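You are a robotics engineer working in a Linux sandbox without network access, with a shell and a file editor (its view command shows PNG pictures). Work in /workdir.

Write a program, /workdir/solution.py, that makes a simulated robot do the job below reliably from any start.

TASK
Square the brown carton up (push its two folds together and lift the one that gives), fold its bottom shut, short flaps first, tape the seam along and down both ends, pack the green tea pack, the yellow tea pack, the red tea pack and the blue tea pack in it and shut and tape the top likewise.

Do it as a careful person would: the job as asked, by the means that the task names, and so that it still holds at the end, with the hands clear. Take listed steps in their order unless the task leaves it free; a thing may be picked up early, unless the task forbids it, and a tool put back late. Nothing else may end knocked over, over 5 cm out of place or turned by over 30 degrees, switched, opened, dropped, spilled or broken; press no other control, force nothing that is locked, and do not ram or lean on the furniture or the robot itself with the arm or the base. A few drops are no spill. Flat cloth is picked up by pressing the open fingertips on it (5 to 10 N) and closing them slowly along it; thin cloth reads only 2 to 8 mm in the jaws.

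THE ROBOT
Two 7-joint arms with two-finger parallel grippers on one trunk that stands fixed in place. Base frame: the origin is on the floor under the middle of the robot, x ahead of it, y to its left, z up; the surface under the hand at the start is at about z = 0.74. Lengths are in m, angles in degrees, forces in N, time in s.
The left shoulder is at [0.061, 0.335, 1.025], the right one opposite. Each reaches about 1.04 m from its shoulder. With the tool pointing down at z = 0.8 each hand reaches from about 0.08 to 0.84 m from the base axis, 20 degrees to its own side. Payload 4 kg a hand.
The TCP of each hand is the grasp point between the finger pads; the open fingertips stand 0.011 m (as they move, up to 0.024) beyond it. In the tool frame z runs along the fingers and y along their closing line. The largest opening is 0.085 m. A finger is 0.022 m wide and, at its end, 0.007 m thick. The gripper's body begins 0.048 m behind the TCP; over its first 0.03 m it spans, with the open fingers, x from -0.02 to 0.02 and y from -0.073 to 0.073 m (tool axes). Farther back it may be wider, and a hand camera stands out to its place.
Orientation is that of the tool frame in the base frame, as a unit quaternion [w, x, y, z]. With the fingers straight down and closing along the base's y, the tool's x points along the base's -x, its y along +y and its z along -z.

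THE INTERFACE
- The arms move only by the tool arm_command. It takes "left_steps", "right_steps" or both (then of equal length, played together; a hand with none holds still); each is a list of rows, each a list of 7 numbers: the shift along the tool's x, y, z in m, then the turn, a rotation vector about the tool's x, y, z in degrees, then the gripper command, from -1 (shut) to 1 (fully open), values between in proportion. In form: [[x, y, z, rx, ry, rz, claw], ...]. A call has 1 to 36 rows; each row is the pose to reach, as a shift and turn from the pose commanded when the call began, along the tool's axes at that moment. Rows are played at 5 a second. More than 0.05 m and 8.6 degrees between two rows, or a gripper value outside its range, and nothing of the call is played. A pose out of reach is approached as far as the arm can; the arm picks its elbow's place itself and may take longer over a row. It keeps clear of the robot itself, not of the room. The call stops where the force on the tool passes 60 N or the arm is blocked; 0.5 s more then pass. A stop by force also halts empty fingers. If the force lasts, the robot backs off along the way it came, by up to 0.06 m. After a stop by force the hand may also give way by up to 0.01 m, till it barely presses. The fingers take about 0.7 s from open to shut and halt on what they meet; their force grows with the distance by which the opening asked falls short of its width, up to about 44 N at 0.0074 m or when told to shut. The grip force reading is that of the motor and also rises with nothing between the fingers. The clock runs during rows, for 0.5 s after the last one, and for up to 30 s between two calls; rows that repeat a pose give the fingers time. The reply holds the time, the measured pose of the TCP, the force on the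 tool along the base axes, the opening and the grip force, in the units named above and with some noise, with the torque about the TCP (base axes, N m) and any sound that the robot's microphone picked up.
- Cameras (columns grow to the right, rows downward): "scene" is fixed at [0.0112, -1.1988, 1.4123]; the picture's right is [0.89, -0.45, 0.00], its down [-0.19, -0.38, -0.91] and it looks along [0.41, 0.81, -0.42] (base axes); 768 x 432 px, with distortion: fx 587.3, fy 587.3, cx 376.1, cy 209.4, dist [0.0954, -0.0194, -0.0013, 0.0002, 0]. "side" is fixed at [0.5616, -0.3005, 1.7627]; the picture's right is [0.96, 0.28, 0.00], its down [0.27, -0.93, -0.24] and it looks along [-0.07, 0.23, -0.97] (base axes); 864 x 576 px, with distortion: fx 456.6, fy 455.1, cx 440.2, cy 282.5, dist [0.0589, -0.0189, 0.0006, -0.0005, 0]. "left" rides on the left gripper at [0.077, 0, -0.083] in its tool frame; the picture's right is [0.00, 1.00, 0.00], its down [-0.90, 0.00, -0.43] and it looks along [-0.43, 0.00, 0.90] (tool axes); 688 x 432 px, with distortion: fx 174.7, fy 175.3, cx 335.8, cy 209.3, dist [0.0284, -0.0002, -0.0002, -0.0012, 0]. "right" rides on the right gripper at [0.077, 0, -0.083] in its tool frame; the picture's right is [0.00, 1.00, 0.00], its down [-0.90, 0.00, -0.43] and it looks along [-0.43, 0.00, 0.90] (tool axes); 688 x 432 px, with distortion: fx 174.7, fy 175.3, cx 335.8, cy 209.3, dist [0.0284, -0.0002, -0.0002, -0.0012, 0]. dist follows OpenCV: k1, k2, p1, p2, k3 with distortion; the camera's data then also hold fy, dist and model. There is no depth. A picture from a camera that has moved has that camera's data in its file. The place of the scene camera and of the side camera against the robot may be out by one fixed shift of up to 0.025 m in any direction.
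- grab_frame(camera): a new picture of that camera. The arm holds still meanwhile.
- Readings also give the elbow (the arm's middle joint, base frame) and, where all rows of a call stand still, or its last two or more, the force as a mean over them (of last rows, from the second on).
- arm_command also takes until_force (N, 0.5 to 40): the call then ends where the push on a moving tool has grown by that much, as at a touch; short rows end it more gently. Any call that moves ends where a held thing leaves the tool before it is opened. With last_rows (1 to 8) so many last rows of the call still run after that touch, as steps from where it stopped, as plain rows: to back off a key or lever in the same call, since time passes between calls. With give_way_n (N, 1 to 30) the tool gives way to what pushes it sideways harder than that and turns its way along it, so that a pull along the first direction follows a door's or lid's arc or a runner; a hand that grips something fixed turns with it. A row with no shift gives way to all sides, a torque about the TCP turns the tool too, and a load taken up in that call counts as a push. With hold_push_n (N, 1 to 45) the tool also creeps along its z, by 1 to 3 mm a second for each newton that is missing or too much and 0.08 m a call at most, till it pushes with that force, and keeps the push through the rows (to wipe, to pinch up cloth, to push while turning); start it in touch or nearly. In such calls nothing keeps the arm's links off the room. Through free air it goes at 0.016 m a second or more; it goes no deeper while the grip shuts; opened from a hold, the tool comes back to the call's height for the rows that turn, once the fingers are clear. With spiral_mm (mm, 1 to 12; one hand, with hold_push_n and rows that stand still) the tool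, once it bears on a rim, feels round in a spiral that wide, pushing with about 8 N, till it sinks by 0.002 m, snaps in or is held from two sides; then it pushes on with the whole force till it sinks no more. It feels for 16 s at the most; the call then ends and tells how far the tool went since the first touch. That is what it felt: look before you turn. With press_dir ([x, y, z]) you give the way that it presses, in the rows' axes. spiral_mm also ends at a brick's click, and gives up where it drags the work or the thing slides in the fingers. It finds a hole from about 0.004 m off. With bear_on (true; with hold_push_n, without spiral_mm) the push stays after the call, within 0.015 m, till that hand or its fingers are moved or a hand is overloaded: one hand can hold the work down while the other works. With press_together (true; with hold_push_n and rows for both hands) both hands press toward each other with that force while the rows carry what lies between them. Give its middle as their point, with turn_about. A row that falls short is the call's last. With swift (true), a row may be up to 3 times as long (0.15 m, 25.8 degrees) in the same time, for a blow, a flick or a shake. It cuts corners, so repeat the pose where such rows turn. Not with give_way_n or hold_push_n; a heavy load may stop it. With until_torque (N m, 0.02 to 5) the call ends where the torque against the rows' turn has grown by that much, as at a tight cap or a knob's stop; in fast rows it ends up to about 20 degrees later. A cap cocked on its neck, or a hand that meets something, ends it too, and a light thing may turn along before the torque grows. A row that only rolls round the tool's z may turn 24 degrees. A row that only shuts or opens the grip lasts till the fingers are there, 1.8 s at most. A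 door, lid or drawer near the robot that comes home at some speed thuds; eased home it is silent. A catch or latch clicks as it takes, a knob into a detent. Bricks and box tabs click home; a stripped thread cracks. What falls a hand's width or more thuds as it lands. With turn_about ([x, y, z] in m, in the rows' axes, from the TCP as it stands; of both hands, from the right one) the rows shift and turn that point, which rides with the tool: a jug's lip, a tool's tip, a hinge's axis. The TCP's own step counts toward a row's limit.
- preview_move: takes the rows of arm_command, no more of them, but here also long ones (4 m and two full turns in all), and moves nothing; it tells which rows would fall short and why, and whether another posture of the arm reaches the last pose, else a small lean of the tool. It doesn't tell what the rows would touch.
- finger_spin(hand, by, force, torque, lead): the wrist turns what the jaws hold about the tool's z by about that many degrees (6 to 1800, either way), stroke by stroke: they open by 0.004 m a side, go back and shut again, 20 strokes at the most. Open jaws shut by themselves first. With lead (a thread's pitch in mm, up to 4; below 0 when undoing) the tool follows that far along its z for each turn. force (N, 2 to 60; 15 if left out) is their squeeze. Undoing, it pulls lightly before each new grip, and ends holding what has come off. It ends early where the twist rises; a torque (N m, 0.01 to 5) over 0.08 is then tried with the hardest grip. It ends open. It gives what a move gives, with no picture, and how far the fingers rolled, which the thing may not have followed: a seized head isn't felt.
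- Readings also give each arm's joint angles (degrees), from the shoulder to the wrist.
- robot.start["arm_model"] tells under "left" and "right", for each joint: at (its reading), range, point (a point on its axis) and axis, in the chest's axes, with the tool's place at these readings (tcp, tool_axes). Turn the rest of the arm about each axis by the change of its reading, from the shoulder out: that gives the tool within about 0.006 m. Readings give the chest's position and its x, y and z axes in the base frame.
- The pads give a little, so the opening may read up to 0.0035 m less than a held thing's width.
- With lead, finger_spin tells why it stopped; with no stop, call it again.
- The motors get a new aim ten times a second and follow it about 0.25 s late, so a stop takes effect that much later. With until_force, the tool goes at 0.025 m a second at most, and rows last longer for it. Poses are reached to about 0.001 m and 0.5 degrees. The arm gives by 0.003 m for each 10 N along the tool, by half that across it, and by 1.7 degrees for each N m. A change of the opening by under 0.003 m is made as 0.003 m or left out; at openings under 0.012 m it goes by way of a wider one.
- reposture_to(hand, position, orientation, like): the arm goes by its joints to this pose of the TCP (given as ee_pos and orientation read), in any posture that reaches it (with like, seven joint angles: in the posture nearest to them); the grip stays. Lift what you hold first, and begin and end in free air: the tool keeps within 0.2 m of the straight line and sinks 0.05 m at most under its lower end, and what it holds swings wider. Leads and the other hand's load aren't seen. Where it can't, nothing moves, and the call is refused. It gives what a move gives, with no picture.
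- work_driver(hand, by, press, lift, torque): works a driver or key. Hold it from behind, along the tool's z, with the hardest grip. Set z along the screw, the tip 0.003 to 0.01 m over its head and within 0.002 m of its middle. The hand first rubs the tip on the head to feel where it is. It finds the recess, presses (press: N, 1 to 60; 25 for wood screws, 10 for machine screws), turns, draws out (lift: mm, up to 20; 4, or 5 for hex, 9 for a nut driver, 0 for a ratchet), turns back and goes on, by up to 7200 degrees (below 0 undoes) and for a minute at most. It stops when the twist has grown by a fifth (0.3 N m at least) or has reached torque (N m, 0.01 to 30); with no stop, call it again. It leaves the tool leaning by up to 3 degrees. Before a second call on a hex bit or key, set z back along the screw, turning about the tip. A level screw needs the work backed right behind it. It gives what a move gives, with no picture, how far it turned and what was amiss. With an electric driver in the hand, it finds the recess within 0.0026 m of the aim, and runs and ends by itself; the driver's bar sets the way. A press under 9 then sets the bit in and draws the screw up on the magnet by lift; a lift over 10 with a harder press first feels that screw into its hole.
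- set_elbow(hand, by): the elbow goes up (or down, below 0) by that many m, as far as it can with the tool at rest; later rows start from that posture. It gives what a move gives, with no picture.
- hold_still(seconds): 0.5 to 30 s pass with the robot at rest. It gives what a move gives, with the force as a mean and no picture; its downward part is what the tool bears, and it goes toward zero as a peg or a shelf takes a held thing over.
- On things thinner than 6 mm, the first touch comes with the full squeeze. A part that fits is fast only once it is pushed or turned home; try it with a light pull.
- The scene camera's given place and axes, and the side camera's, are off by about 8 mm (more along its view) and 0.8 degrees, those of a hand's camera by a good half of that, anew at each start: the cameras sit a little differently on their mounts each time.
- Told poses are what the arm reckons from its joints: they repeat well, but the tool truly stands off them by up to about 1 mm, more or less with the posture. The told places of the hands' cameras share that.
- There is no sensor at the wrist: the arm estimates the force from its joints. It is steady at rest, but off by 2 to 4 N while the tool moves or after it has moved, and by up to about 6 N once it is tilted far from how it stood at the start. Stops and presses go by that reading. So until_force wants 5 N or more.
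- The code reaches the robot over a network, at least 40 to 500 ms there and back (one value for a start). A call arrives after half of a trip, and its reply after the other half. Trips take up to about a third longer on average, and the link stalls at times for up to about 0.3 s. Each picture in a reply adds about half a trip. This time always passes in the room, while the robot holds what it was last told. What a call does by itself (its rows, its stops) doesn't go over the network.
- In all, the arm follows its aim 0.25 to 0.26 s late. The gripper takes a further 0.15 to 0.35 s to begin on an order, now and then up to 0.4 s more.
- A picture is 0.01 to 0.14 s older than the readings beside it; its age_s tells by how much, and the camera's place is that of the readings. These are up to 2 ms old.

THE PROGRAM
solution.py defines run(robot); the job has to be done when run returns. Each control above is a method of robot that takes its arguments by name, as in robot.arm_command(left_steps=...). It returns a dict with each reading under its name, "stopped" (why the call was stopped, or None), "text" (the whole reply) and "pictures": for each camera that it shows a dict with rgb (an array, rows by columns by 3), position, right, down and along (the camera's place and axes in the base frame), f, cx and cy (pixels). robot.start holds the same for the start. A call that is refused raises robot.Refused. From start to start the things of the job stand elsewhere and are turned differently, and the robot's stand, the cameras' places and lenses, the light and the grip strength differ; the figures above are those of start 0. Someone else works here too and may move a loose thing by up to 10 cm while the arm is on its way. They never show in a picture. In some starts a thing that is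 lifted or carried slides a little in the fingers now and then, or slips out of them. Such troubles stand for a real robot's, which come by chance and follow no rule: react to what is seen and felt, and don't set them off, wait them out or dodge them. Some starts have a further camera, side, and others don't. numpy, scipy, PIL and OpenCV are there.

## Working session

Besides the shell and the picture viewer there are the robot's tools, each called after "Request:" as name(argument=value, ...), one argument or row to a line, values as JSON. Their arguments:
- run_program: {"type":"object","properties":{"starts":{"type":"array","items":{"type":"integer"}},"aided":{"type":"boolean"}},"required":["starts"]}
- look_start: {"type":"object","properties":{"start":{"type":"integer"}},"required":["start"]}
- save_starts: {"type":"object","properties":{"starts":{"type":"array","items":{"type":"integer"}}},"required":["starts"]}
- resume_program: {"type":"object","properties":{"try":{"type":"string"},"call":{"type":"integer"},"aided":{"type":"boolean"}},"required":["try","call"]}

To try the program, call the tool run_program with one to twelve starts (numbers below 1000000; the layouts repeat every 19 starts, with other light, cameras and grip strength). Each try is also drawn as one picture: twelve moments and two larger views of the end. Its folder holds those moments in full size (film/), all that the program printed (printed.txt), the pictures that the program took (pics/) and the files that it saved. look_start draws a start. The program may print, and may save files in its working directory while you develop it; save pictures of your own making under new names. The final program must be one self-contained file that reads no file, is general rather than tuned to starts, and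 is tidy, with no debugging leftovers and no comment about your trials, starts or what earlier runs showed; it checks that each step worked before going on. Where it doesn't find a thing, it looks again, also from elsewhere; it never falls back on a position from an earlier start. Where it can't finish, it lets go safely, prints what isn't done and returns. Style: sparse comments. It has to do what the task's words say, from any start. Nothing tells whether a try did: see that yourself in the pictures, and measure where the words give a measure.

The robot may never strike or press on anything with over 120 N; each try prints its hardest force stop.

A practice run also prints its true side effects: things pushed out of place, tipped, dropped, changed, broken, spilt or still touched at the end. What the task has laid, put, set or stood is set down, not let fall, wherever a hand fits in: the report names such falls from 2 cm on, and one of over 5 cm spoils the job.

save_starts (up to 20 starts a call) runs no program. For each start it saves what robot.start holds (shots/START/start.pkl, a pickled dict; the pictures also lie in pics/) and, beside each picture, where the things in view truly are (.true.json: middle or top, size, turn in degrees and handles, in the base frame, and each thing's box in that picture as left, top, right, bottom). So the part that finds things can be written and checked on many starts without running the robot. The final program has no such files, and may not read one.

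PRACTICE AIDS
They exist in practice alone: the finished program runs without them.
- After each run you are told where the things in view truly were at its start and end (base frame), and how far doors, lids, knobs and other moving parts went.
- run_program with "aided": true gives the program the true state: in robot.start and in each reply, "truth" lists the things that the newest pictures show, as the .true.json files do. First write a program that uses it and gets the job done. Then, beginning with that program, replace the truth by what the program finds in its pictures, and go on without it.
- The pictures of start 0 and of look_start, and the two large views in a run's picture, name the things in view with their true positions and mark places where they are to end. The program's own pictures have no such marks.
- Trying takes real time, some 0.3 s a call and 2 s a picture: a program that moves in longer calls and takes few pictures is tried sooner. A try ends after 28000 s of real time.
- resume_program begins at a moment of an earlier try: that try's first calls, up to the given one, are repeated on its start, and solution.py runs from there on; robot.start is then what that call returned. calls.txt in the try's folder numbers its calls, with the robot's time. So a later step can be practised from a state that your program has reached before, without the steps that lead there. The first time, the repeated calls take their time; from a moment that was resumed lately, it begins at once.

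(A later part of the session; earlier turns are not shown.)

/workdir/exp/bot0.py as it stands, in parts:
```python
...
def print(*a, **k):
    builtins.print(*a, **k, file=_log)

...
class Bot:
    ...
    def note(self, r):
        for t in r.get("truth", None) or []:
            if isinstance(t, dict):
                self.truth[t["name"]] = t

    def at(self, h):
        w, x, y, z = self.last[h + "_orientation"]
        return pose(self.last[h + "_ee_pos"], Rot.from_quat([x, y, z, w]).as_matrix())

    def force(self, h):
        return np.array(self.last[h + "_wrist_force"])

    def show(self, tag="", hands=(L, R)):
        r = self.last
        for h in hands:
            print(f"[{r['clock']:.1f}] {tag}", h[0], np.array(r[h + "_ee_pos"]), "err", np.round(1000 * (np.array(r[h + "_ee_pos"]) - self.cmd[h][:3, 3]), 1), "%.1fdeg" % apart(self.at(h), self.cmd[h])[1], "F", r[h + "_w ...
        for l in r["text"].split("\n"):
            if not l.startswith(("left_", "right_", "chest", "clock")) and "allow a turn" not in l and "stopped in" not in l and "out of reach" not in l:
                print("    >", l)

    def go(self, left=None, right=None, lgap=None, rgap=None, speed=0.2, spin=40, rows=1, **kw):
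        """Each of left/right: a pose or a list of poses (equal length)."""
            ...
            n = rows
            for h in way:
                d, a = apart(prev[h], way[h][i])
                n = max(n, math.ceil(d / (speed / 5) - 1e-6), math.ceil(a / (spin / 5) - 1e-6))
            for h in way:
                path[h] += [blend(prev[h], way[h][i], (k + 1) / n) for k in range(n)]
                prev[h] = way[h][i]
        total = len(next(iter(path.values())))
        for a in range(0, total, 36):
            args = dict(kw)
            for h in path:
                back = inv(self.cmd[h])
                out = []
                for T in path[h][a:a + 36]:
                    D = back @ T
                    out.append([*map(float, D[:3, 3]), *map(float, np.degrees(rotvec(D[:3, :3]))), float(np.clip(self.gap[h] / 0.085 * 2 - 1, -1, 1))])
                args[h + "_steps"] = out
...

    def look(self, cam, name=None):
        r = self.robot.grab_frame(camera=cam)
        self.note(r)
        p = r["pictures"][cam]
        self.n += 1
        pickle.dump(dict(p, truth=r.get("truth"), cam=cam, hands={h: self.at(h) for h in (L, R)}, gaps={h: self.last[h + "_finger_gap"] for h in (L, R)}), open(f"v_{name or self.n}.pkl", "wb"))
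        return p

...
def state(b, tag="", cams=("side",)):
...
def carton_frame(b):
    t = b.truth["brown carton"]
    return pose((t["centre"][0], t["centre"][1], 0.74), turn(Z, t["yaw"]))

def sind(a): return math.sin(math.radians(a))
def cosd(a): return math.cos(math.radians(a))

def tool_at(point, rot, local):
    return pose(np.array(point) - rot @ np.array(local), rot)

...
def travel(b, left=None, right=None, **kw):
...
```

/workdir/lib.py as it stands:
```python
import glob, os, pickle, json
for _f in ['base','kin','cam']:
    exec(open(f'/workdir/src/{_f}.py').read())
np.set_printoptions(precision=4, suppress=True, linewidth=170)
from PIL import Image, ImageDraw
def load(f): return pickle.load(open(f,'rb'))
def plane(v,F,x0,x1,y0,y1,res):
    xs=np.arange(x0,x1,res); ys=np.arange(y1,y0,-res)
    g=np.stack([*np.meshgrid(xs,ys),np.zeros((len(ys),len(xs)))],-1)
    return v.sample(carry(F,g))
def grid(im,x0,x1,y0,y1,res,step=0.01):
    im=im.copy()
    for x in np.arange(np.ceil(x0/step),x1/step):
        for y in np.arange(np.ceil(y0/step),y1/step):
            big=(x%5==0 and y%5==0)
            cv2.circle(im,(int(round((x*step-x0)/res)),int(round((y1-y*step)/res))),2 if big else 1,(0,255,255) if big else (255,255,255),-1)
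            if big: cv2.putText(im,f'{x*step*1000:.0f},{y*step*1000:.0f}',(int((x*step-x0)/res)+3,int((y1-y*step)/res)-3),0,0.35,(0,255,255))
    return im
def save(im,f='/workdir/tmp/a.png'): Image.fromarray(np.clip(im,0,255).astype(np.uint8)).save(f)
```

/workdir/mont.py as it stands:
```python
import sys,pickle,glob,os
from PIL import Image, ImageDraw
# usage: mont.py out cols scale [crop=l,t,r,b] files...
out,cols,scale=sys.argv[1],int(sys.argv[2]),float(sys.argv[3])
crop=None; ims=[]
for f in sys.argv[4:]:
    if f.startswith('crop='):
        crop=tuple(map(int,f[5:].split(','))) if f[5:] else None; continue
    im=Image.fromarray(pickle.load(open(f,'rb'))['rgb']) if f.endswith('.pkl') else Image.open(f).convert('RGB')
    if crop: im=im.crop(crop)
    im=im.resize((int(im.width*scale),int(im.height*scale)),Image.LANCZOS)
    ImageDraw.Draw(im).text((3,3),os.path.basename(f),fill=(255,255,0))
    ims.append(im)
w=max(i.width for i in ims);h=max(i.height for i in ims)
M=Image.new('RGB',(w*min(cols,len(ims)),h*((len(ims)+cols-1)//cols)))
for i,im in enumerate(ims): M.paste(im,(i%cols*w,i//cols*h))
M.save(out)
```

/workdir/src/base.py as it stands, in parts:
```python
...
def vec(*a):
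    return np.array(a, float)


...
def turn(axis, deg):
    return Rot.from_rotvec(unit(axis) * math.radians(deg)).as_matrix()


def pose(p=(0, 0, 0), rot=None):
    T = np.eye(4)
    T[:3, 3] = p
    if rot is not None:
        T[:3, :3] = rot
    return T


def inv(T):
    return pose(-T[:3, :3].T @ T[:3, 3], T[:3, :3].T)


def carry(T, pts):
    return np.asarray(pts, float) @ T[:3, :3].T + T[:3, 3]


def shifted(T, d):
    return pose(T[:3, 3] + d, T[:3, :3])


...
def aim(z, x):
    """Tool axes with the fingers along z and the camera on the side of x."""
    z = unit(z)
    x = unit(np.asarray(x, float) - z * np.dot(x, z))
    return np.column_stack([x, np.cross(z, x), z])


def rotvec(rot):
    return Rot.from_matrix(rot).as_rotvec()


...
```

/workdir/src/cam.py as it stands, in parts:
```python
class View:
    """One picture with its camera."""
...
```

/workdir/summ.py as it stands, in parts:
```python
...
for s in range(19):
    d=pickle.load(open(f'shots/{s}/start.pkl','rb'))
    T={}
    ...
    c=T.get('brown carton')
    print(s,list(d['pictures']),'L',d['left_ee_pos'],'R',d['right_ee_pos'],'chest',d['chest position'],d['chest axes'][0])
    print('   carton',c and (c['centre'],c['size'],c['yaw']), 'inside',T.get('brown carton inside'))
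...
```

```bash
cd /workdir; cat >> exp/bot0.py <<'E'

def now(b, tag=""):
    s = []
    for t in b.last["truth"]:
        k = t["name"]
        if "now" in t and k not in ("brown carton back wall",):
            s.append("".join(w[0] for w in k.split()[2:]) + "=%.1f" % t["now"])
        elif k == "brown carton":
            s.append(f"@{t['centre']} yaw {t['yaw']} tilt {t['tilt']}")
    print(f"[{b.last['clock']:.1f}]", tag, " ".join(sorted(s, reverse=True)), "F", b.last["left_wrist_force"], b.last["right_wrist_force"])

def wait(b, s):
    b.last = b.robot.hold_still(seconds=s)
    b.note(b.last)
E
cat > exp/e4.py <<'E'

def run(robot):
    b = Bot(robot)
    C = pose((0.527, -0.161, 0.74), turn(Z, -83))
    def lp(x, z, tilt):
        return C @ tool_at((x, 0, z), turn(Y, -tilt) @ aim(-Z, -X), (-0.011, 0, 0.0144))
    def rp(x, z, tilt):
        return C @ tool_at((x, 0, z), turn(Y, tilt) @ aim(-Z, X), (-0.011, 0, 0.0144))
    state(b)
    def arc(a, squeeze):
        return rp(0.1 + 0.14 * cosd(a) + 0.0035 * sind(a) - squeeze, 0.003 + 0.14 * (sind(a) - sind(2)), 0)
    b.go(left=lp(-0.1 + 0.022, 0.003, 0), right=arc(2, 0.022), speed=0.03); now(b, "pressed")
    for a, s in ((4, 0.022), (8, 0.015), (15, 0.008), (30, 0.003), (45, 0.001)):
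        b.go(left=lp(-0.1 - 0.0035 * sind(a) + s, 0.003, 0), right=arc(a, s), speed=0.03); now(b, a)
    b.go(right=rp(0.1 + 0.13 * cosd(60) + 0.003, 0.13 * sind(60) - 0.01, 0), speed=0.03); now(b, 60)
    b.go(right=shifted(b.cmd[R], C[:3, :3] @ vec(0.02, 0, -0.02)), speed=0.03); now(b, "back")
    b.go(right=shifted(b.cmd[R], C[:3, :3] @ vec(0.02, 0, -0.02)), speed=0.03); now(b, "back")
    wait(b, 3); now(b, "wait")
    b.go(left=lp(-0.105, 0.012, 20), speed=0.05); now(b)
    for a in (70, 80, 90):
        b.go(right=rp(0.1 + 0.12 * cosd(a) + 0.004 + (0.02 * cosd(a) if a < 90 else 0), 0.12 * sind(a), 20), speed=0.05); now(b, a)
    state(b, "", ("side", "scene"))
    for i in range(3):
        b.go(right=shifted(b.cmd[R], C[:3, :3] @ vec(0.025, 0, -0.01)), speed=0.05); now(b, "back")
    wait(b, 3); now(b, "wait")
    for a in (90, 100, 110, 120):
        b.go(right=rp(0.1 + 0.12 * cosd(a) + 0.004, 0.12 * sind(a), 20), speed=0.05); now(b, a)
    state(b, "", ("side", "scene"))
    for i in range(4):
        b.go(right=shifted(b.cmd[R], C[:3, :3] @ vec(0.025, 0, 0)), speed=0.05); now(b, "back")
    wait(b, 10); now(b, "wait")
    state(b, "", ("side", "scene"))
E
./mk exp/e4.py
```

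```text
(no output)
```

Request:
resume_program(
  try="005_start0",
  call=12,
  aided=true,
)

```text
start 0: the program ran to its end; ended at 79 s after 34 calls; force stops 0; side effects: none; picture: runs/007_start0/film.png
truly, at the start (base frame, m): brown carton middle [0.527, -0.166, 0.742], turned -83.0 degrees; tea pack middle [0.366, -0.013, 0.78], turned 149.0 degrees; brown carton inside top [0.483, -0.171, 0.813], turned -83.0 degrees; tea pack middle [0.356, 0.114, 0.78], turned -166.0 degrees; tea pack middle [0.501, 0.018, 0.78], turned -63.0 degrees; tea pack middle [0.626, 0.01, 0.78], turned -125.0 degrees; brown carton left bottom flap middle [0.442, -0.145, 0.748], turned to 0.0 degrees (shut 90.0, open 0.0); brown carton front bottom flap middle [0.441, -0.176, 0.742], turned to 0.0 degrees (shut 90.0, open 0.0); brown carton back bottom flap middle [0.458, -0.315, 0.751], turned to 0.0 degrees (shut 90.0, open 0.0); brown carton left wall middle [0.524, -0.136, 0.748], turned to 2.0 degrees (shut 90.0, open 0.0); brown carton right bottom flap middle [0.465, -0.344, 0.744], turned to -0.0 degrees (shut 90.0, open 0.0); brown carton back wall middle [0.544, -0.305, 0.751], turned to 178.0 degrees (shut 90.0, open 0.0); brown carton right wall middle [0.547, -0.335, 0.744], turned to 2.0 degrees (shut 90.0, open 0.0); brown carton left top flap middle [0.605, -0.126, 0.748], turned to 0.0 degrees (shut 90.0, open 0.0); brown carton front top flap middle [0.613, -0.155, 0.742], turned to 0.0 degrees (shut 90.0, open 0.0); brown carton back top flap middle [0.629, -0.294, 0.751], turned to 0.0 degrees (shut 90.0, open 0.0)
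truly, at the end (base frame, m): brown carton middle [0.531, -0.136, 0.742], turned -84.0 degrees; tea pack middle [0.366, -0.013, 0.78], turned 149.0 degrees; brown carton inside top [0.487, -0.14, 0.813], turned -84.0 degrees; tea pack middle [0.356, 0.114, 0.78], turned -166.0 degrees; tea pack middle [0.505, 0.052, 0.78], turned -68.0 degrees; tea pack middle [0.625, 0.019, 0.78], turned -126.0 degrees; brown carton left wall middle [0.526, -0.086, 0.793], turned to 43.3 degrees (shut 90.0, open 0.0); brown carton right wall middle [0.547, -0.287, 0.79], turned to 43.3 degrees (shut 90.0, open 0.0); brown carton left bottom flap middle [0.444, -0.094, 0.793], turned to 0.0 degrees (shut 90.0, open 0.0); brown carton left top flap middle [0.608, -0.077, 0.793], turned to 0.6 degrees (shut 90.0, open 0.0); brown carton back wall middle [0.542, -0.237, 0.842], turned to 136.7 degrees (shut 90.0, open 0.0); brown carton right bottom flap middle [0.465, -0.296, 0.79], turned to 0.0 degrees (shut 90.0, open 0.0); brown carton right top flap middle [0.629, -0.278, 0.79], turned to -0.0 degrees (shut 90.0, open 0.0); brown carton front bottom flap middle [0.445, -0.145, 0.742], turned to 0.1 degrees (shut 90.0, open 0.0); brown carton front top flap middle [0.617, -0.127, 0.742], turned to 0.9 degrees (shut 90.0, open 0.0); brown carton back bottom flap middle [0.456, -0.246, 0.842], turned to 0.0 degrees (shut 90.0, open 0.0)
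truly, parts that move: brown carton left bottom flap turns from 90 (shut) to 0 (open) degrees: 0 at the start, 0 to 0 on the way, 0 at the end; brown carton front bottom flap turns from 90 (shut) to 0 (open) degrees: 0 at the start, 0 to 0.1 on the way, 0.1 at the end; brown carton back bottom flap turns from 90 (shut) to 0 (open) degrees: 0 at the start, 0 to 0 on the way, 0 at the end; brown carton left wall turns from 90 (shut) to 0 (open) degrees: 2 at the start, 2 to 91.2 on the way, 43.3 at the end; brown carton right bottom flap turns from 90 (shut) to 0 (open) degrees: -0 at the start, -0 to -0 on the way, 0 at the end; brown carton back wall turns from 90 (shut) to 0 (open) degrees: 178 at the start, 88.8 to 178 on the way, 136.7 at the end; brown carton right wall turns from 90 (shut) to 0 (open) degrees: 2 at the start, 2 to 91.2 on the way, 43.3 at the end; brown carton left top flap turns from 90 (shut) to 0 (open) degrees: 0 at the start, 0 to 0.6 on the way, 0.6 at the end
```

```bash
cd /workdir; ./lg; ./py mont.py tmp/a.png 3 1.3 crop=200,80,600,400 last/v_*scene.pkl
```

```text
/workdir/runs/007_start0
  STATE  0 rw=2 rtf=-0 rbf=-0 lw=2 ltf=0 lbf=0 ftf=0 fbf=0 bw=178 btf=0 bbf=0
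[23.7] pressed rw=3.2 rtf=-0.0 rbf=-0.0 lw=3.2 ltf=0.0 lbf=0.0 ftf=0.0 fbf=0.0 btf=0.0 bbf=0.0 F [-9.0, 29.4, 10.1] [3.4, -27.6, -1.1]
[24.6] 4 rw=5.3 rtf=-0.0 rbf=-0.0 lw=5.3 ltf=0.0 lbf=0.0 ftf=0.0 fbf=0.0 btf=0.0 bbf=0.0 F [-8.6, 29.3, 9.9] [2.9, -25.5, 0.1]
[25.7] 8 rw=9.0 rtf=-0.0 rbf=-0.0 lw=9.0 ltf=0.0 lbf=0.0 ftf=0.0 fbf=0.0 btf=0.0 bbf=0.0 F [-4.8, 19.8, 7.2] [4.6, -18.1, -0.5]
  cut: stopped in row 3 (left hand): the held thing left the tool; the commanded pose is now the  []
[27.6] 15 rw=4.9 rtf=-0.0 rbf=-0.0 lw=4.9 ltf=0.0 lbf=0.0 ftf=0.0 fbf=0.1 btf=0.0 bbf=0.0 F [-0.7, 1.9, 0.7] [-1.4, 0.0, -0.9]
[29.8] 30 rw=4.9 rtf=-0.0 rbf=-0.0 lw=4.9 ltf=0.0 lbf=0.0 ftf=0.0 fbf=0.1 btf=0.0 bbf=0.0 F [-1.8, 11.4, 2.8] [0.7, -9.6, 2.5]
[31.6] 45 rw=44.1 rtf=-0.0 rbf=-0.0 lw=44.1 ltf=0.0 lbf=0.0 ftf=0.0 fbf=0.1 btf=0.0 bbf=0.0 F [0.2, 4.9, -0.1] [-1.7, -4.5, 2.6]
[33.5] 60 rw=61.9 rtf=-0.0 rbf=-0.0 lw=61.9 ltf=0.0 lbf=0.0 ftf=0.0 fbf=0.1 btf=0.0 bbf=0.0 F [0.1, 4.2, -1.9] [0.4, -3.1, 2.3]
[35.2] back rw=52.8 rtf=-0.0 rbf=-0.0 lw=52.8 ltf=0.0 lbf=0.0 ftf=0.0 fbf=0.1 btf=0.0 bbf=0.0 F [0.0, 3.2, -1.3] [-0.5, 1.4, 3.1]
[36.9] back rw=41.3 rtf=-0.0 rbf=-0.0 lw=41.3 ltf=0.0 lbf=0.0 ftf=0.0 fbf=0.1 btf=0.0 bbf=0.0 F [-0.2, 3.2, -1.5] [-1.4, -0.1, -0.3]
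[40.6] wait rw=41.2 rtf=-0.0 rbf=-0.0 lw=41.2 ltf=0.0 lbf=0.0 ftf=0.0 fbf=0.1 btf=0.0 bbf=0.0 F [-0.1, 3.0, -1.4] [-1.3, -0.1, -0.3]
[41.9]  rw=44.5 rtf=-0.0 rbf=-0.0 lw=44.5 ltf=0.0 lbf=0.0 ftf=0.0 fbf=0.1 btf=0.0 bbf=0.0 F [-1.0, -2.9, 8.7] [-1.2, 1.6, -0.4]
[44.1] 70 rw=62.2 rtf=-0.0 rbf=-0.0 lw=62.2 ltf=0.0 lbf=0.0 ftf=0.3 fbf=0.1 btf=0.0 bbf=0.0 F [-0.9, -1.0, 8.8] [0.7, -0.5, 0.8]
[45.4] 80 rw=72.7 rtf=-0.0 rbf=-0.0 lw=72.7 ltf=0.0 lbf=0.0 ftf=0.3 fbf=0.1 btf=0.0 bbf=0.0 F [-0.6, 0.0, 8.9] [-0.1, -2.4, 2.3]
[46.6] 90 rw=83.7 rtf=-0.0 rbf=-0.0 lw=83.7 ltf=0.0 lbf=0.0 ftf=0.3 fbf=0.1 btf=0.0 bbf=0.0 F [-2.8, 5.5, 11.0] [1.0, -8.3, 0.0]
  STATE  2 rw=84 rtf=-0 rbf=-0 lw=84 ltf=0 lbf=0 fbf=0 bw=96 btf=0 bbf=0 @[0.528, -0.157, 0.758] yaw -83.0 tilt 2
[48.5] back rw=73.4 rtf=-0.0 rbf=-0.0 lw=73.4 ltf=0.0 lbf=0.0 fbf=0.1 btf=0.0 bbf=0.0 @[0.528, -0.158, 0.755] yaw -83.0 tilt 1 F [-1.7, 4.7, 10.9] [0.1, 1.4, 1.7]
[49.8] back rw=61.2 rtf=-0.0 rbf=-0.0 lw=61.2 ltf=0.0 lbf=0.0 fbf=0.1 btf=0.0 bbf=0.0 @[0.528, -0.157, 0.755] yaw -83.0 tilt 1 F [-1.8, 4.6, 10.5] [0.0, 2.6, -0.3]
[51.1] back rw=48.2 rtf=-0.0 rbf=0.0 lw=48.2 ltf=0.0 lbf=0.0 fbf=0.1 btf=0.0 bbf=0.0 @[0.527, -0.149, 0.742] yaw -83.0 tilt 0 F [-2.1, 4.8, 11.2] [-0.2, 4.0, 1.0]
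[54.8] wait rw=48.2 rtf=-0.0 rbf=0.0 lw=48.2 ltf=0.0 lbf=0.0 fbf=0.1 btf=0.0 bbf=0.0 @[0.527, -0.149, 0.742] yaw -83.0 tilt 0 F [-2.0, 4.8, 11.1] [-0.1, 3.7, 1.0]
[57.2] 90 rw=84.5 rtf=-0.0 rbf=0.0 lw=84.5 ltf=0.0 lbf=0.0 fbf=0.1 btf=0.0 bbf=0.0 @[0.529, -0.158, 0.745] yaw -83.0 tilt 2 F [-3.2, 5.3, 12.1] [1.7, -6.9, 0.5]
[58.5] 100 rw=87.1 rtf=-0.0 rbf=0.0 lw=87.1 ltf=0.0 lbf=0.0 fbf=0.1 btf=0.0 bbf=0.0 @[0.53, -0.152, 0.745] yaw -84.0 tilt 1 F [-5.1, 16.9, 16.2] [2.1, -21.3, 1.0]
[59.8] 110 rw=90.7 rtf=-0.0 rbf=0.0 lw=90.7 ltf=0.3 lbf=0.0 fbf=0.1 btf=0.0 bbf=0.0 @[0.532, -0.145, 0.743] yaw -84.0 tilt 1 F [-6.5, 28.8, 19.4] [3.1, -32.6, 4.7]
  cut: stopped in row 3 (right hand): the arm was blocked; the commanded pose is now the measured []
[62.1] 120 rw=91.2 rtf=-0.0 rbf=0.0 lw=91.2 ltf=0.5 lbf=0.0 fbf=0.1 btf=0.0 bbf=0.0 @[0.532, -0.142, 0.745] yaw -84.0 tilt 2 F [-1.1, 4.6, 3.1] [-0.2, -2.8, 0.7]
  STATE  4 rw=91 rtf=-0 rbf=0 lw=91 ltf=0 lbf=0 ftf=1 fbf=0 bw=89 btf=0 bbf=0 @[0.533, -0.142, 0.745] yaw -84.0 tilt 2
  cut: stopped in row 3 (right hand): the held thing left the tool; the commanded pose is now the []
[63.8] back rw=74.5 rtf=-0.0 rbf=0.0 lw=74.5 ltf=0.6 lbf=0.0 ftf=0.9 fbf=0.1 btf=0.0 bbf=0.0 @[0.532, -0.139, 0.744] yaw -84.0 tilt 1 F [0.1, 0.0, 2.2] [3.0, 2.0, 0.7]
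[65.2] back rw=60.3 rtf=-0.0 rbf=0.0 lw=60.3 ltf=0.6 lbf=0.0 ftf=0.9 fbf=0.1 btf=0.0 bbf=0.0 @[0.531, -0.137, 0.747] yaw -84.0 tilt 3 F [-0.4, 0.6, -0.1] [-0.5, 5.3, -0.3]
[66.5] back rw=54.1 rtf=-0.0 rbf=0.0 lw=54.1 ltf=0.6 lbf=0.0 ftf=0.9 fbf=0.1 bbf=0.0 @[0.531, -0.136, 0.742] yaw -84.0 tilt 0 F [-1.0, 1.1, 3.2] [-0.5, 1.1, 0.8]
[67.9] back rw=43.3 rtf=-0.0 rbf=0.0 lw=43.3 ltf=0.6 lbf=0.0 ftf=0.9 fbf=0.1 bbf=0.0 @[0.531, -0.136, 0.742] yaw -84.0 tilt 0 F [-0.5, 0.2, 0.5] [0.2, 2.7, 0.4]
[78.5] wait rw=43.3 rtf=-0.0 rbf=0.0 lw=43.3 ltf=0.6 lbf=0.0 ftf=0.9 fbf=0.1 bbf=0.0 @[0.531, -0.136, 0.742] yaw -84.0 tilt 0 F [-1.1, 1.2, 3.6] [0.3, 2.7, 0.4]
  STATE  6 rw=43 rtf=-0 rbf=0 lw=43 ltf=1 lbf=0 ftf=1 fbf=0 bw=137 bbf=0 @[0.531, -0.136, 0.742] yaw -84.0 tilt 0
```

View /workdir/tmp/a.png

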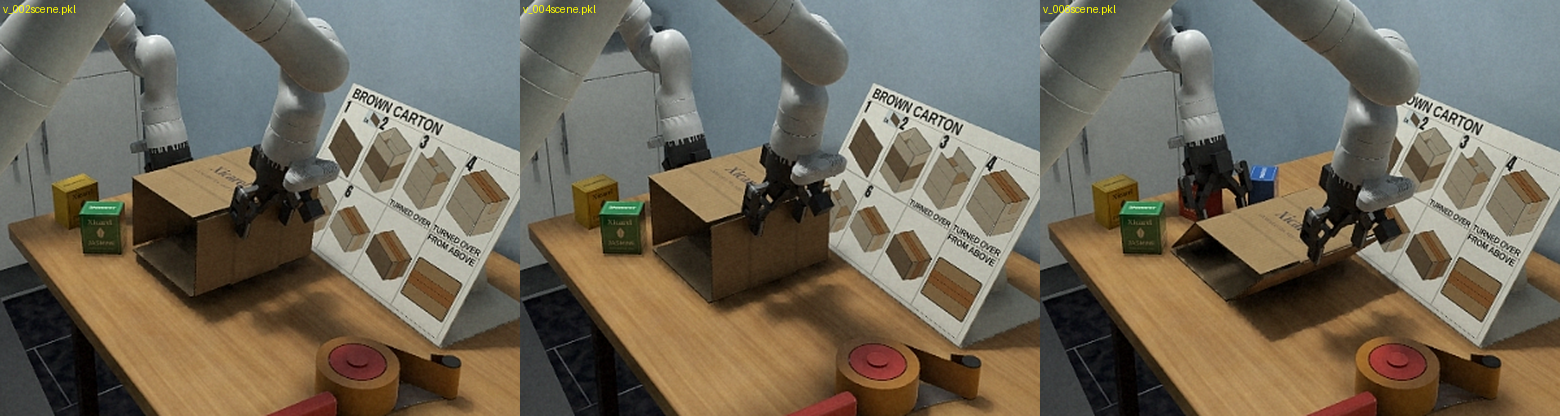

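```bash
cd /workdir; cat > tmp/t.py <<'E'
from lib import *
out=[]
res=0.003
for s in range(19):
    d=load(f'shots/{s}/start.pkl')
    F=pose((0,0,0.745),turn(Z,-90))
    a=(-0.36,0.84,0.1,1.0,res)
    im=plane(View(d['pictures']['side' if s not in (13,) else 'scene']),F,*a)
    im2=plane(View(d['pictures']['right']),F,*a)
    xs=np.arange(1.0,0.1,-res)[:,None]+0*im[...,0]
    m=(xs<d['right_ee_pos'][0]+0.2)&(im2.sum(-1)>0)|(im.sum(-1)==0)
    im[m]=im2[m]
    im=np.ascontiguousarray(im)
    for x in np.arange(0.2,1.0,0.1):
        for y in np.arange(-0.8,0.31,0.1):
            cv2.circle(im,(int((-y+0.36)/res),int((1-x)/res)),3 if abs(y)<0.01 and abs(x-0.5)<0.01 else 1,(0,255,255),-1)
    cv2.putText(im,str(s),(5,20),0,0.7,(255,255,0),2)
    out.append(im[:300,:400])
out.append(0*out[0])
save(np.vstack([np.hstack(out[i:i+4]) for i in range(0,20,4)]))
E
./py tmp/t.py
```

```text
(no output)
```

View /workdir/tmp/a.png

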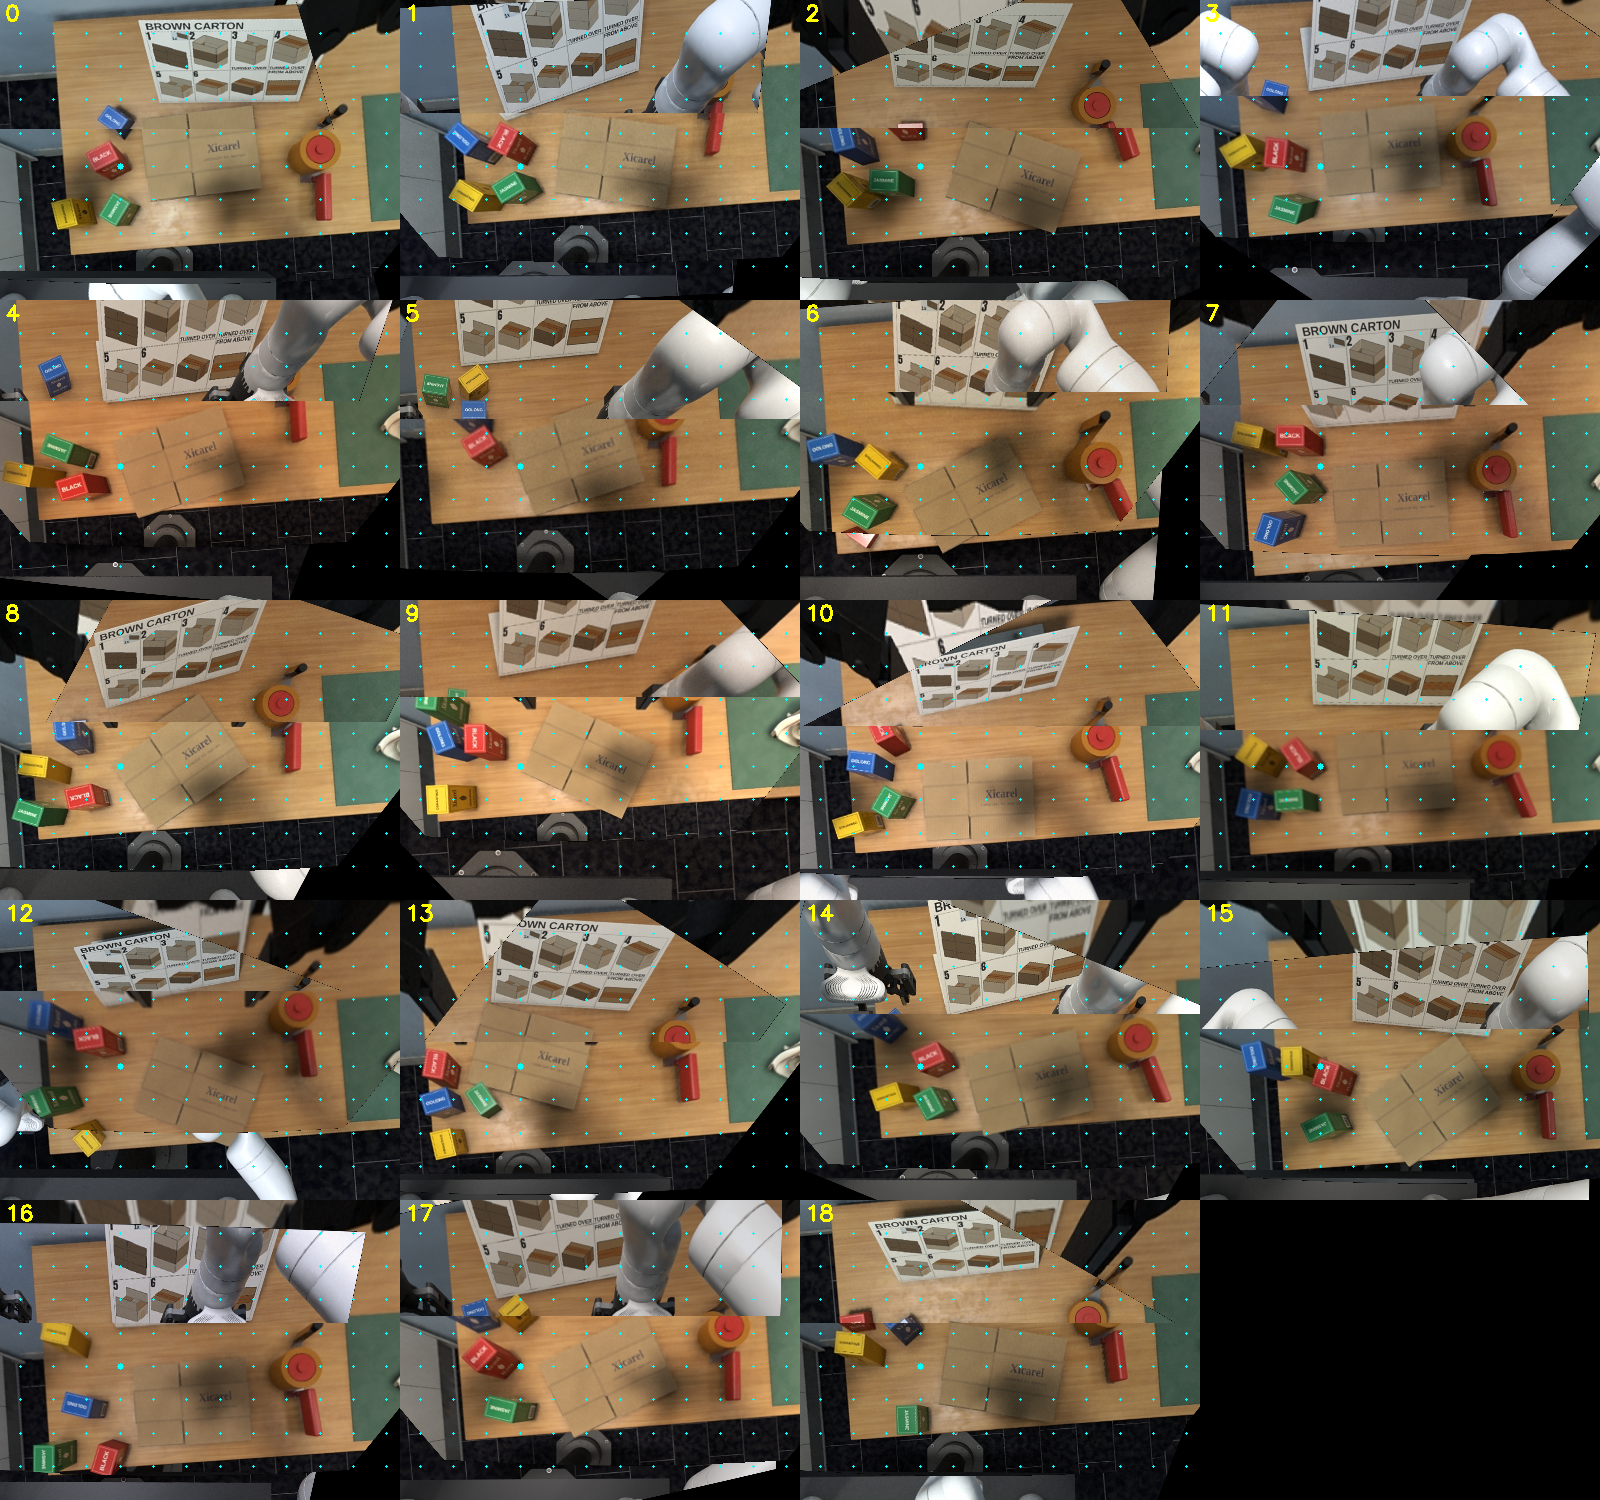

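```bash
cd /workdir; python3 - <<'E'
s=open('/workdir/exp/bot0.py').read()
old=s[s.index("        for a in range(0, total, 36):"):s.index("    def look(self")]
new='''        a = 0
        while a < total:
            args = dict(kw)
            for h in path:
                back = inv(self.cmd[h])
                out = []
                for T in path[h][a:a + 36]:
                    D = back @ T
                    out.append([*map(float, D[:3, 3]), *map(float, np.degrees(rotvec(D[:3, :3]))), float(np.clip(self.gap[h] / 0.085 * 2 - 1, -1, 1))])
                args[h + "_steps"] = out
            self.last = self.robot.arm_command(**args)
            self.note(self.last)
            for h in path:
                self.cmd[h] = path[h][a:a + 36][-1]
            why = self.last["stopped"]
            if why or "hold_push_n" in kw or "give_way_n" in kw or "out of reach" in self.last["text"]:
                print("  cut:", (why or "")[:190], [l[:200] for l in self.last["text"].split("\\n") if "out of reach" in l])
                for h in path:
                    self.cmd[h] = self.at(h)
                if why and "left the tool" in why:
                    a += int(why.split()[3])
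                    a = min(a, total - 1)
                    return self.go(**{h: path[h][a:] for h in path}, speed=speed * 1.01, spin=spin * 1.001, **kw)
                if why or "out of reach" in self.last["text"]:
                    return False
            a += 36
        return True

'''
s=s.replace(old,new)
open('/workdir/exp/bot0.py','w').write(s)
E
cat > exp/e5.py <<'E'

def run(robot):
    b = Bot(robot)
    C = carton_frame(b)
    def lp(x, z, tilt):
        rot = turn(Y, -tilt) @ aim(-Z, X)
        T = tool_at((x, 0, 0), rot, (0.011, 0, 0.0144))
        T[2, 3] += z - carry(T, (-0.011, 0, 0.0144))[2]
        return C @ T
    def rp(x, z, tilt):
        return C @ tool_at((x, 0, z), turn(Y, tilt) @ aim(-Z, X), (-0.011, 0, 0.0144))
    travel(b, left=lp(-0.112, 0.2, 0), right=rp(0.252, 0.2, 0), lgap=0.075, rgap=0.075)
    b.go(left=lp(-0.112, 0.003, 0), right=rp(0.252, 0.003, 0)); b.show()
    state(b, "", ("side", "scene"))
    def both(a, back=0):
        s = np.interp(a, (5, 8, 15, 30, 45), (0.022, 0.016, 0.010, 0.005, 0.003))
        low = np.interp(a, (40, 75), (0, 0.012))
        sh = 0.10 * (1 - cosd(min(a, 90)))
        tilt = np.interp(a, (10, 40, 110), (0, 10, 70))
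        r = 0.14 if a < 90 else 0.123
        zl = 0.003 + 0.022 * sind(tilt)
        return (lp(sh - 0.1 - 0.0035 * sind(a) + s + (zl * cosd(a) / sind(a) if a > 90 else 0), 0.003, tilt),
                rp(sh + 0.1 + r * cosd(a) + 0.0035 * sind(a) - s, 0.003 + 0.14 * (sind(a) - sind(2)) - low, 0))
    def sweep(A):
        P = [both(a) for a in A]
        b.go(left=[p[0] for p in P], right=[p[1] for p in P], speed=0.05); now(b, A[-1])
    sweep([2]); sweep([3, 4, 5, 6, 8, 10, 12, 15, 20, 25, 30]); sweep(list(range(35, 61, 5)))
    def release():
        T = b.cmd[R]
        b.go(right=shifted(T, C[:3, :3] @ vec(0.07, 0, -0.02)), speed=0.1); now(b, "back")
        b.go(right=rp(0.30, 0.14, 0), speed=0.1); now(b, "free")
        wait(b, 3); now(b, "wait")
        state(b, "", ("side", "scene"))
    sweep(list(range(65, 91, 5))); state(b, "", ("side", "scene"))
    sweep([95, 100]); sweep([105, 110]); sweep([115]); b.show(); state(b, "", ("side", "scene"))
    release()
E
./mk exp/e5.py
```

```text
(no output)
```

Request:
run_program(
  starts=[18],
  aided=true,
)

```text
start 18: the program ran to its end; ended at 32 s after 21 calls; force stops 0; side effects: carton is still touched; carton left is still touched; tea pack yellow is still touched; picture: runs/008_start18/film.png
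truly, at the start (base frame, m): brown carton middle [0.495, -0.165, 0.742], turned -99.0 degrees; tea pack middle [0.347, 0.006, 0.78], turned -178.0 degrees; brown carton inside top [0.451, -0.158, 0.813], turned -99.0 degrees; tea pack middle [0.53, 0.144, 0.78], turned -96.0 degrees; tea pack middle [0.633, 0.176, 0.78], turned -82.0 degrees; tea pack middle [0.605, 0.039, 0.78], turned 132.0 degrees; brown carton left bottom flap middle [0.418, -0.123, 0.748], turned to 0.0 degrees (shut 90.0, open 0.0); brown carton front bottom flap middle [0.409, -0.152, 0.742], turned to 0.0 degrees (shut 90.0, open 0.0); brown carton left wall middle [0.499, -0.135, 0.748], turned to 2.0 degrees (shut 90.0, open 0.0); brown carton back bottom flap middle [0.388, -0.29, 0.751], turned to 0.0 degrees (shut 90.0, open 0.0); brown carton back wall middle [0.473, -0.303, 0.751], turned to 178.0 degrees (shut 90.0, open 0.0); brown carton left top flap middle [0.581, -0.148, 0.748], turned to 0.0 degrees (shut 90.0, open 0.0); brown carton front top flap middle [0.58, -0.179, 0.742], turned to 0.0 degrees (shut 90.0, open 0.0); brown carton back top flap middle [0.558, -0.317, 0.751], turned to 0.0 degrees (shut 90.0, open 0.0)
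truly, at the end (base frame, m): brown carton middle [0.481, -0.256, 0.756], turned -99.0 degrees; tea pack middle [0.347, 0.006, 0.78], turned -178.0 degrees; brown carton inside top [0.436, -0.259, 0.827], turned -99.0 degrees; tea pack middle [0.53, 0.144, 0.78], turned -96.0 degrees; tea pack middle [0.633, 0.176, 0.78], turned -82.0 degrees; tea pack middle [0.605, 0.039, 0.78], turned 132.0 degrees; brown carton left wall middle [0.49, -0.199, 0.828], turned to 60.3 degrees (shut 90.0, open 0.0); brown carton left top flap middle [0.572, -0.212, 0.828], turned to 0.0 degrees (shut 90.0, open 0.0); brown carton left bottom flap middle [0.409, -0.187, 0.828], turned to 0.0 degrees (shut 90.0, open 0.0); brown carton right wall middle [0.459, -0.398, 0.798], turned to 60.3 degrees (shut 90.0, open 0.0); brown carton back wall middle [0.468, -0.341, 0.87], turned to 119.7 degrees (shut 90.0, open 0.0); brown carton front top flap middle [0.567, -0.269, 0.756], turned to 0.1 degrees (shut 90.0, open 0.0); brown carton front bottom flap middle [0.396, -0.243, 0.756], turned to 0.3 degrees (shut 90.0, open 0.0); brown carton right bottom flap middle [0.378, -0.385, 0.798], turned to -0.0 degrees (shut 90.0, open 0.0); brown carton right top flap middle [0.541, -0.41, 0.798], turned to -0.0 degrees (shut 90.0, open 0.0); brown carton back bottom flap middle [0.383, -0.328, 0.87], turned to 0.0 degrees (shut 90.0, open 0.0)
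truly, parts that move: brown carton left bottom flap turns from 90 (shut) to 0 (open) degrees: 0 at the start, 0 to 0 on the way, 0 at the end; brown carton front bottom flap turns from 90 (shut) to 0 (open) degrees: 0 at the start, 0 to 0.3 on the way, 0.3 at the end; brown carton left wall turns from 90 (shut) to 0 (open) degrees: 2 at the start, 2 to 118.4 on the way, 60.3 at the end; brown carton back bottom flap turns from 90 (shut) to 0 (open) degrees: 0 at the start, 0 to 0 on the way, 0 at the end; brown carton back wall turns from 90 (shut) to 0 (open) degrees: 178 at the start, 61.6 to 178 on the way, 119.7 at the end; brown carton left top flap turns from 90 (shut) to 0 (open) degrees: 0 at the start, 0 to 0 on the way, 0 at the end; brown carton front top flap turns from 90 (shut) to 0 (open) degrees: 0 at the start, 0 to 0.1 on the way, 0.1 at the end; brown carton back top flap turns from 90 (shut) to 0 (open) degrees: 0 at the start, 0 to 0 on the way, 0 at the end
```

```bash
cd /workdir; ./lg; ./py mont.py tmp/a.png 3 1.1 crop=150,30,650,430 last/v_00[357]scene.pkl
```

```text
/workdir/runs/008_start18
  plan left [ 30.  44. -20.  61.  14.  78.  51.] miss 0.0000
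  plan right [ -2.  19.  16. 102.  -6.  60. -79.] miss 0.0000
[9.4]  l [ 0.5144 -0.0434  0.7568] err [ 0.2  0.1 -0.6] 0.2deg F [-0.5, -1.4, -0.3] T [0.26, 0.03, -0.04] gap 0.0752 0.0 q [ 31.  57. -16.  74.  18.  52.  48.]
[9.4]  r [ 0.4529 -0.4243  0.7569] err [-1.   0.5 -0.5] 0.3deg F [1.0, 0.3, -1.2] T [-0.02, 0.08, 0.0] gap 0.0752 0.0 q [ -6.  40.  11. 115. -15.  27. -70.]
  STATE  1 lw=2 ltf=0 lbf=0 ftf=0 fbf=0 bw=178 btf=0 bbf=0 @[0.495, -0.165, 0.742] yaw -99.0 tilt 0
[11.3] 2 lw=2.2 ltf=0.0 lbf=0.0 ftf=0.0 fbf=0.0 btf=0.0 bbf=0.0 @[0.497, -0.163, 0.742] yaw -99.0 tilt 0 F [1.9, 30.0, 9.3] [-5.7, -33.6, -0.3]
[14.7] 30 lw=30.2 ltf=0.0 lbf=0.0 ftf=0.0 fbf=0.0 btf=0.0 bbf=0.0 @[0.493, -0.177, 0.742] yaw -99.0 tilt 0 F [0.3, 6.0, -1.6] [-0.2, -6.4, -0.2]
  cut: stopped in row 6 (left hand): the held thing left the tool; the commanded pose is now the measured one []
[17.9] 60 lw=64.2 ltf=0.0 lbf=0.0 ftf=0.1 fbf=0.1 btf=0.0 bbf=0.0 @[0.487, -0.215, 0.747] yaw -99.0 tilt 3 F [0.4, 1.2, -0.6] [-2.0, -3.5, 1.8]
[19.8] 90 lw=97.9 ltf=0.0 lbf=0.0 ftf=0.1 fbf=0.1 btf=0.0 bbf=0.0 @[0.478, -0.265, 0.752] yaw -99.0 tilt 5 F [0.9, -1.6, -1.5] [-2.2, -2.2, -0.5]
  STATE  3 rw=98 rtf=-0 rbf=-0 lw=98 ltf=0 lbf=0 ftf=0 bw=82 btf=0 bbf=0 @[0.478, -0.265, 0.752] yaw -99.0 tilt 5
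[21.7] 100 rw=106.1 rtf=-0.0 rbf=-0.0 lw=106.1 ltf=0.0 lbf=0.0 ftf=0.1 fbf=0.1 btf=0.0 @[0.479, -0.26, 0.752] yaw -99.0 tilt 6 F [1.1, -2.5, 0.2] [-1.0, -1.8, -0.9]
  cut: stopped in row 4 (left hand): the arm was blocked (hand on something outside); the commanded pose is now the measured one []
[23.4] 110 rw=115.3 rtf=-0.0 rbf=-0.0 lw=115.3 ltf=0.0 lbf=0.0 ftf=0.1 fbf=0.1 btf=0.0 @[0.48, -0.256, 0.756] yaw -99.0 tilt 8 F [2.1, -3.9, 2.0] [-2.4, -1.6, -1.7]
  cut: stopped in row 2 (left hand): the arm was blocked (forearm on something outside); the commanded pose is now the measured one []
[24.5] 115 rw=118.4 rtf=-0.0 rbf=-0.0 lw=118.4 ltf=0.0 lbf=0.0 ftf=0.1 fbf=0.3 btf=0.0 @[0.481, -0.256, 0.757] yaw -99.0 tilt 8 F [2.4, -3.7, 0.6] [-0.8, -0.4, -1.4]
[24.5]  l [ 0.5006 -0.1407  0.7664] err [0. 0. 0.] 0.0deg F [2.4, -3.7, 0.6] T [0.39, 0.12, -0.72] gap 0.0756 0.3 q [-13.  98. -71.  85.  12.  23.  94.]
[24.5]  r [ 0.4698 -0.328   0.8709] err [0. 0. 0.] 0.0deg F [-0.8, -0.4, -1.4] T [-0.22, -0.06, 0.03] gap 0.0752 0.3 q [ 12.  27.  16. 109. -10.  46. -90.]
    > the left forearm leant on something, up to 38 N
    > stops so far: 2
  STATE  5 rw=118 rtf=-0 rbf=-0 lw=118 ltf=0 lbf=0 ftf=0 fbf=0 bw=62 btf=0 @[0.482, -0.256, 0.757] yaw -99.0 tilt 8
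[26.4] back rw=85.7 rtf=-0.0 rbf=-0.0 lw=85.7 ltf=0.0 lbf=0.0 ftf=0.1 fbf=0.3 btf=0.0 @[0.481, -0.256, 0.756] yaw -99.0 tilt 8 F [2.5, -4.4, 1.2] [1.4, -1.8, 7.7]
[28.0] free rw=60.3 rtf=-0.0 rbf=-0.0 lw=60.3 ltf=0.0 lbf=0.0 ftf=0.1 fbf=0.3 bbf=0.0 @[0.481, -0.256, 0.756] yaw -99.0 tilt 8 F [2.3, -5.0, 1.5] [-0.3, -0.1, -0.1]
[31.7] wait rw=60.3 rtf=-0.0 rbf=-0.0 lw=60.3 ltf=0.0 lbf=0.0 ftf=0.1 fbf=0.3 bbf=0.0 @[0.481, -0.256, 0.756] yaw -99.0 tilt 8 F [2.3, -4.9, 1.5] [-0.3, 0.2, -0.3]
  STATE  7 rw=60 rtf=-0 rbf=-0 lw=60 ltf=0 lbf=0 ftf=0 fbf=0 bw=120 bbf=0 @[0.481, -0.256, 0.756] yaw -99.0 tilt 8
```

View /workdir/tmp/a.png

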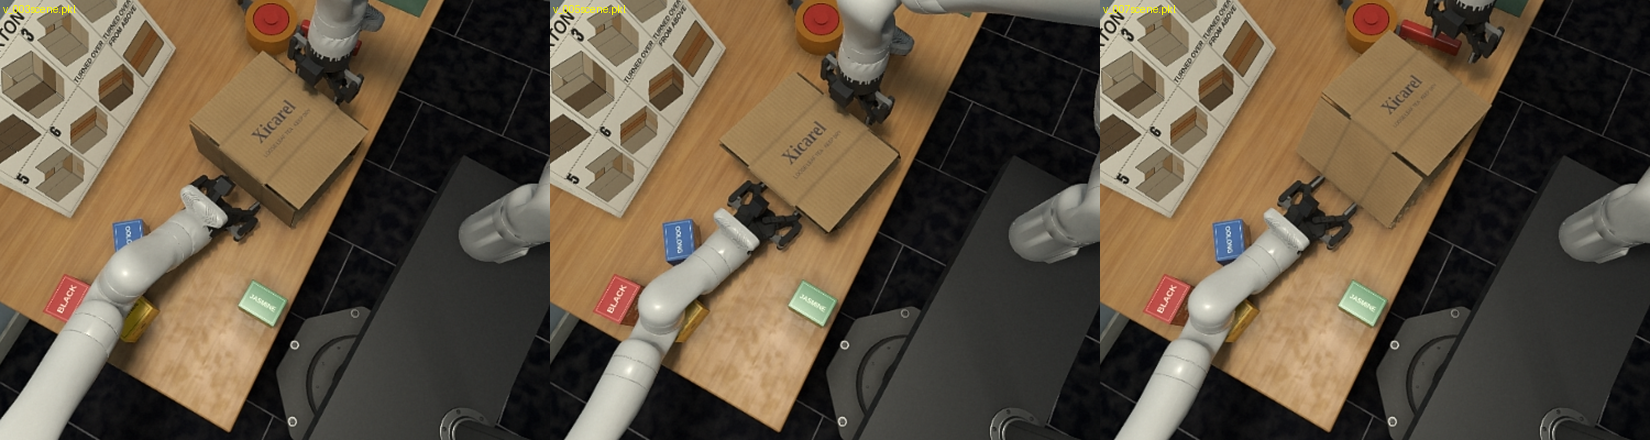

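```bash
cd /workdir; cat > exp/e6.py <<'E'

def run(robot):
    b = Bot(robot)
    C = carton_frame(b)
    def lp(x, z, tilt):
        rot = turn(Y, -tilt) @ aim(-Z, X)
        T = tool_at((x, 0, 0), rot, (0.011, 0, 0.0144))
        T[2, 3] += z - carry(T, (-0.011, 0, 0.0144))[2]
        return C @ T
    def rp(x, z, tilt):
        return C @ tool_at((x, 0, z), turn(Y, tilt) @ aim(-Z, X), (-0.011, 0, 0.0144))
    travel(b, left=lp(-0.112, 0.2, 0), right=rp(0.252, 0.2, 0), lgap=0.075, rgap=0.075)
    b.go(left=lp(-0.112, 0.003, 0), right=rp(0.252, 0.003, 0))
    def both(a, back=0):
        s = np.interp(a, (5, 8, 15, 30, 45), (0.022, 0.016, 0.010, 0.005, 0.003))
        sh = 0.13 * (1 - cosd(min(a, 90)))
        return (lp(sh - 0.1 - 0.0035 * sind(a) + s, 0.003, 0),
                rp(sh + 0.1 + 0.14 * cosd(a) + 0.0035 * sind(a) - s, 0.003 + 0.14 * (sind(a) - sind(2)), 0))
    def sweep(f, A):
        P = [f(a) for a in A]
        b.go(left=[p[0] for p in P] if P[0][0] is not None else None, right=[p[1] for p in P], speed=0.05); now(b, A[-1])
    sweep(both, [2]); sweep(both, [3, 4, 5, 6, 8, 10, 12, 15, 20, 25, 30, 35, 40])
    b.go(right=rp(0.03 + 0.25, 0.06, 0), speed=0.05); now(b, "free")
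    b.go(left=[lp(-0.08, 0.004, 0), lp(-0.08, 0.1, 0)], right=rp(0.28, 0.2, 0))
    state(b, "", ("side",))
    def vp(x, z, tilt):
        """x: the pad at the fold, z: the leading tip's height"""
        rot = turn(Y, tilt) @ aim(-Z, Y)
        T = tool_at((x, 0, 0), rot, (0, 0.025, 0.0205 - 0.05 * math.tan(math.radians(max(tilt, 0)))))
        T[2, 3] += z - carry(T, (0, -0.025 - (0.007 if tilt < 0 else 0), 0.0205))[2]
        return C @ T
    def two(a):
        sh = 0.13 * (1 - cosd(max(40, min(a, 90))))
        xl = min(0.02 * cosd(a) / sind(a) - 0.0035 / sind(a), 0.012)
        return lp(sh - 0.1 + xl + 0.002 - (0.01 if a < 25 else 0), 0.003, 48), vp(sh + 0.1 + 0.14 * cosd(a) + 0.002 + (0.012 if a < 25 else 0), 0.007 + 0.14 * sind(a) + 0.002, 20)
    l, r = two(22)
    travel(b, left=shifted(l, 0.09 * Z), right=shifted(r, 0.1 * Z), rgap=0.05)
    b.go(left=l, right=r); b.show()
    sweep(two, list(range(25, 96, 5))); state(b, "", ("side", "scene"))
    def three(a, press=0.004):
        tilt = np.interp(a, (95, 125), (20, -3))
        return None, C @ tool_at((0.13 + 0.1 + 0.14 * cosd(a) + 0.002 - 0.05 / cosd(20), 0, 0.007 + 0.14 * sind(a) - press), turn(Y, tilt) @ aim(-Z, Y), (0, -0.025, 0.0205))
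    sweep(three, [97])
    b.go(left=[shifted(b.cmd[L], C[:3, :3] @ d) for d in (vec(-0.02, 0, 0.015), vec(-0.12, 0, 0.15))]); now(b, "left off")
    for a in range(110, 171, 10):
        sweep(three, [a - 7.5, a - 5, a - 2.5, a])
        if a == 120:
            state(b, "", ("side", "scene"))
        if a > 110 and b.force(R)[2] > 18:
            break
    state(b, "", ("side", "scene"))
    for a in range(a - 10, 95, -10):
        sweep(lambda a: three(a, 0), [a + 5, a])
    b.go(right=shifted(b.cmd[R], 0.05 * Z), speed=0.05); now(b, "free")
    wait(b, 10); now(b, "wait")
    state(b, "", ("side", "scene"))
E
./mk exp/e6.py
```

```text
(no output)
```

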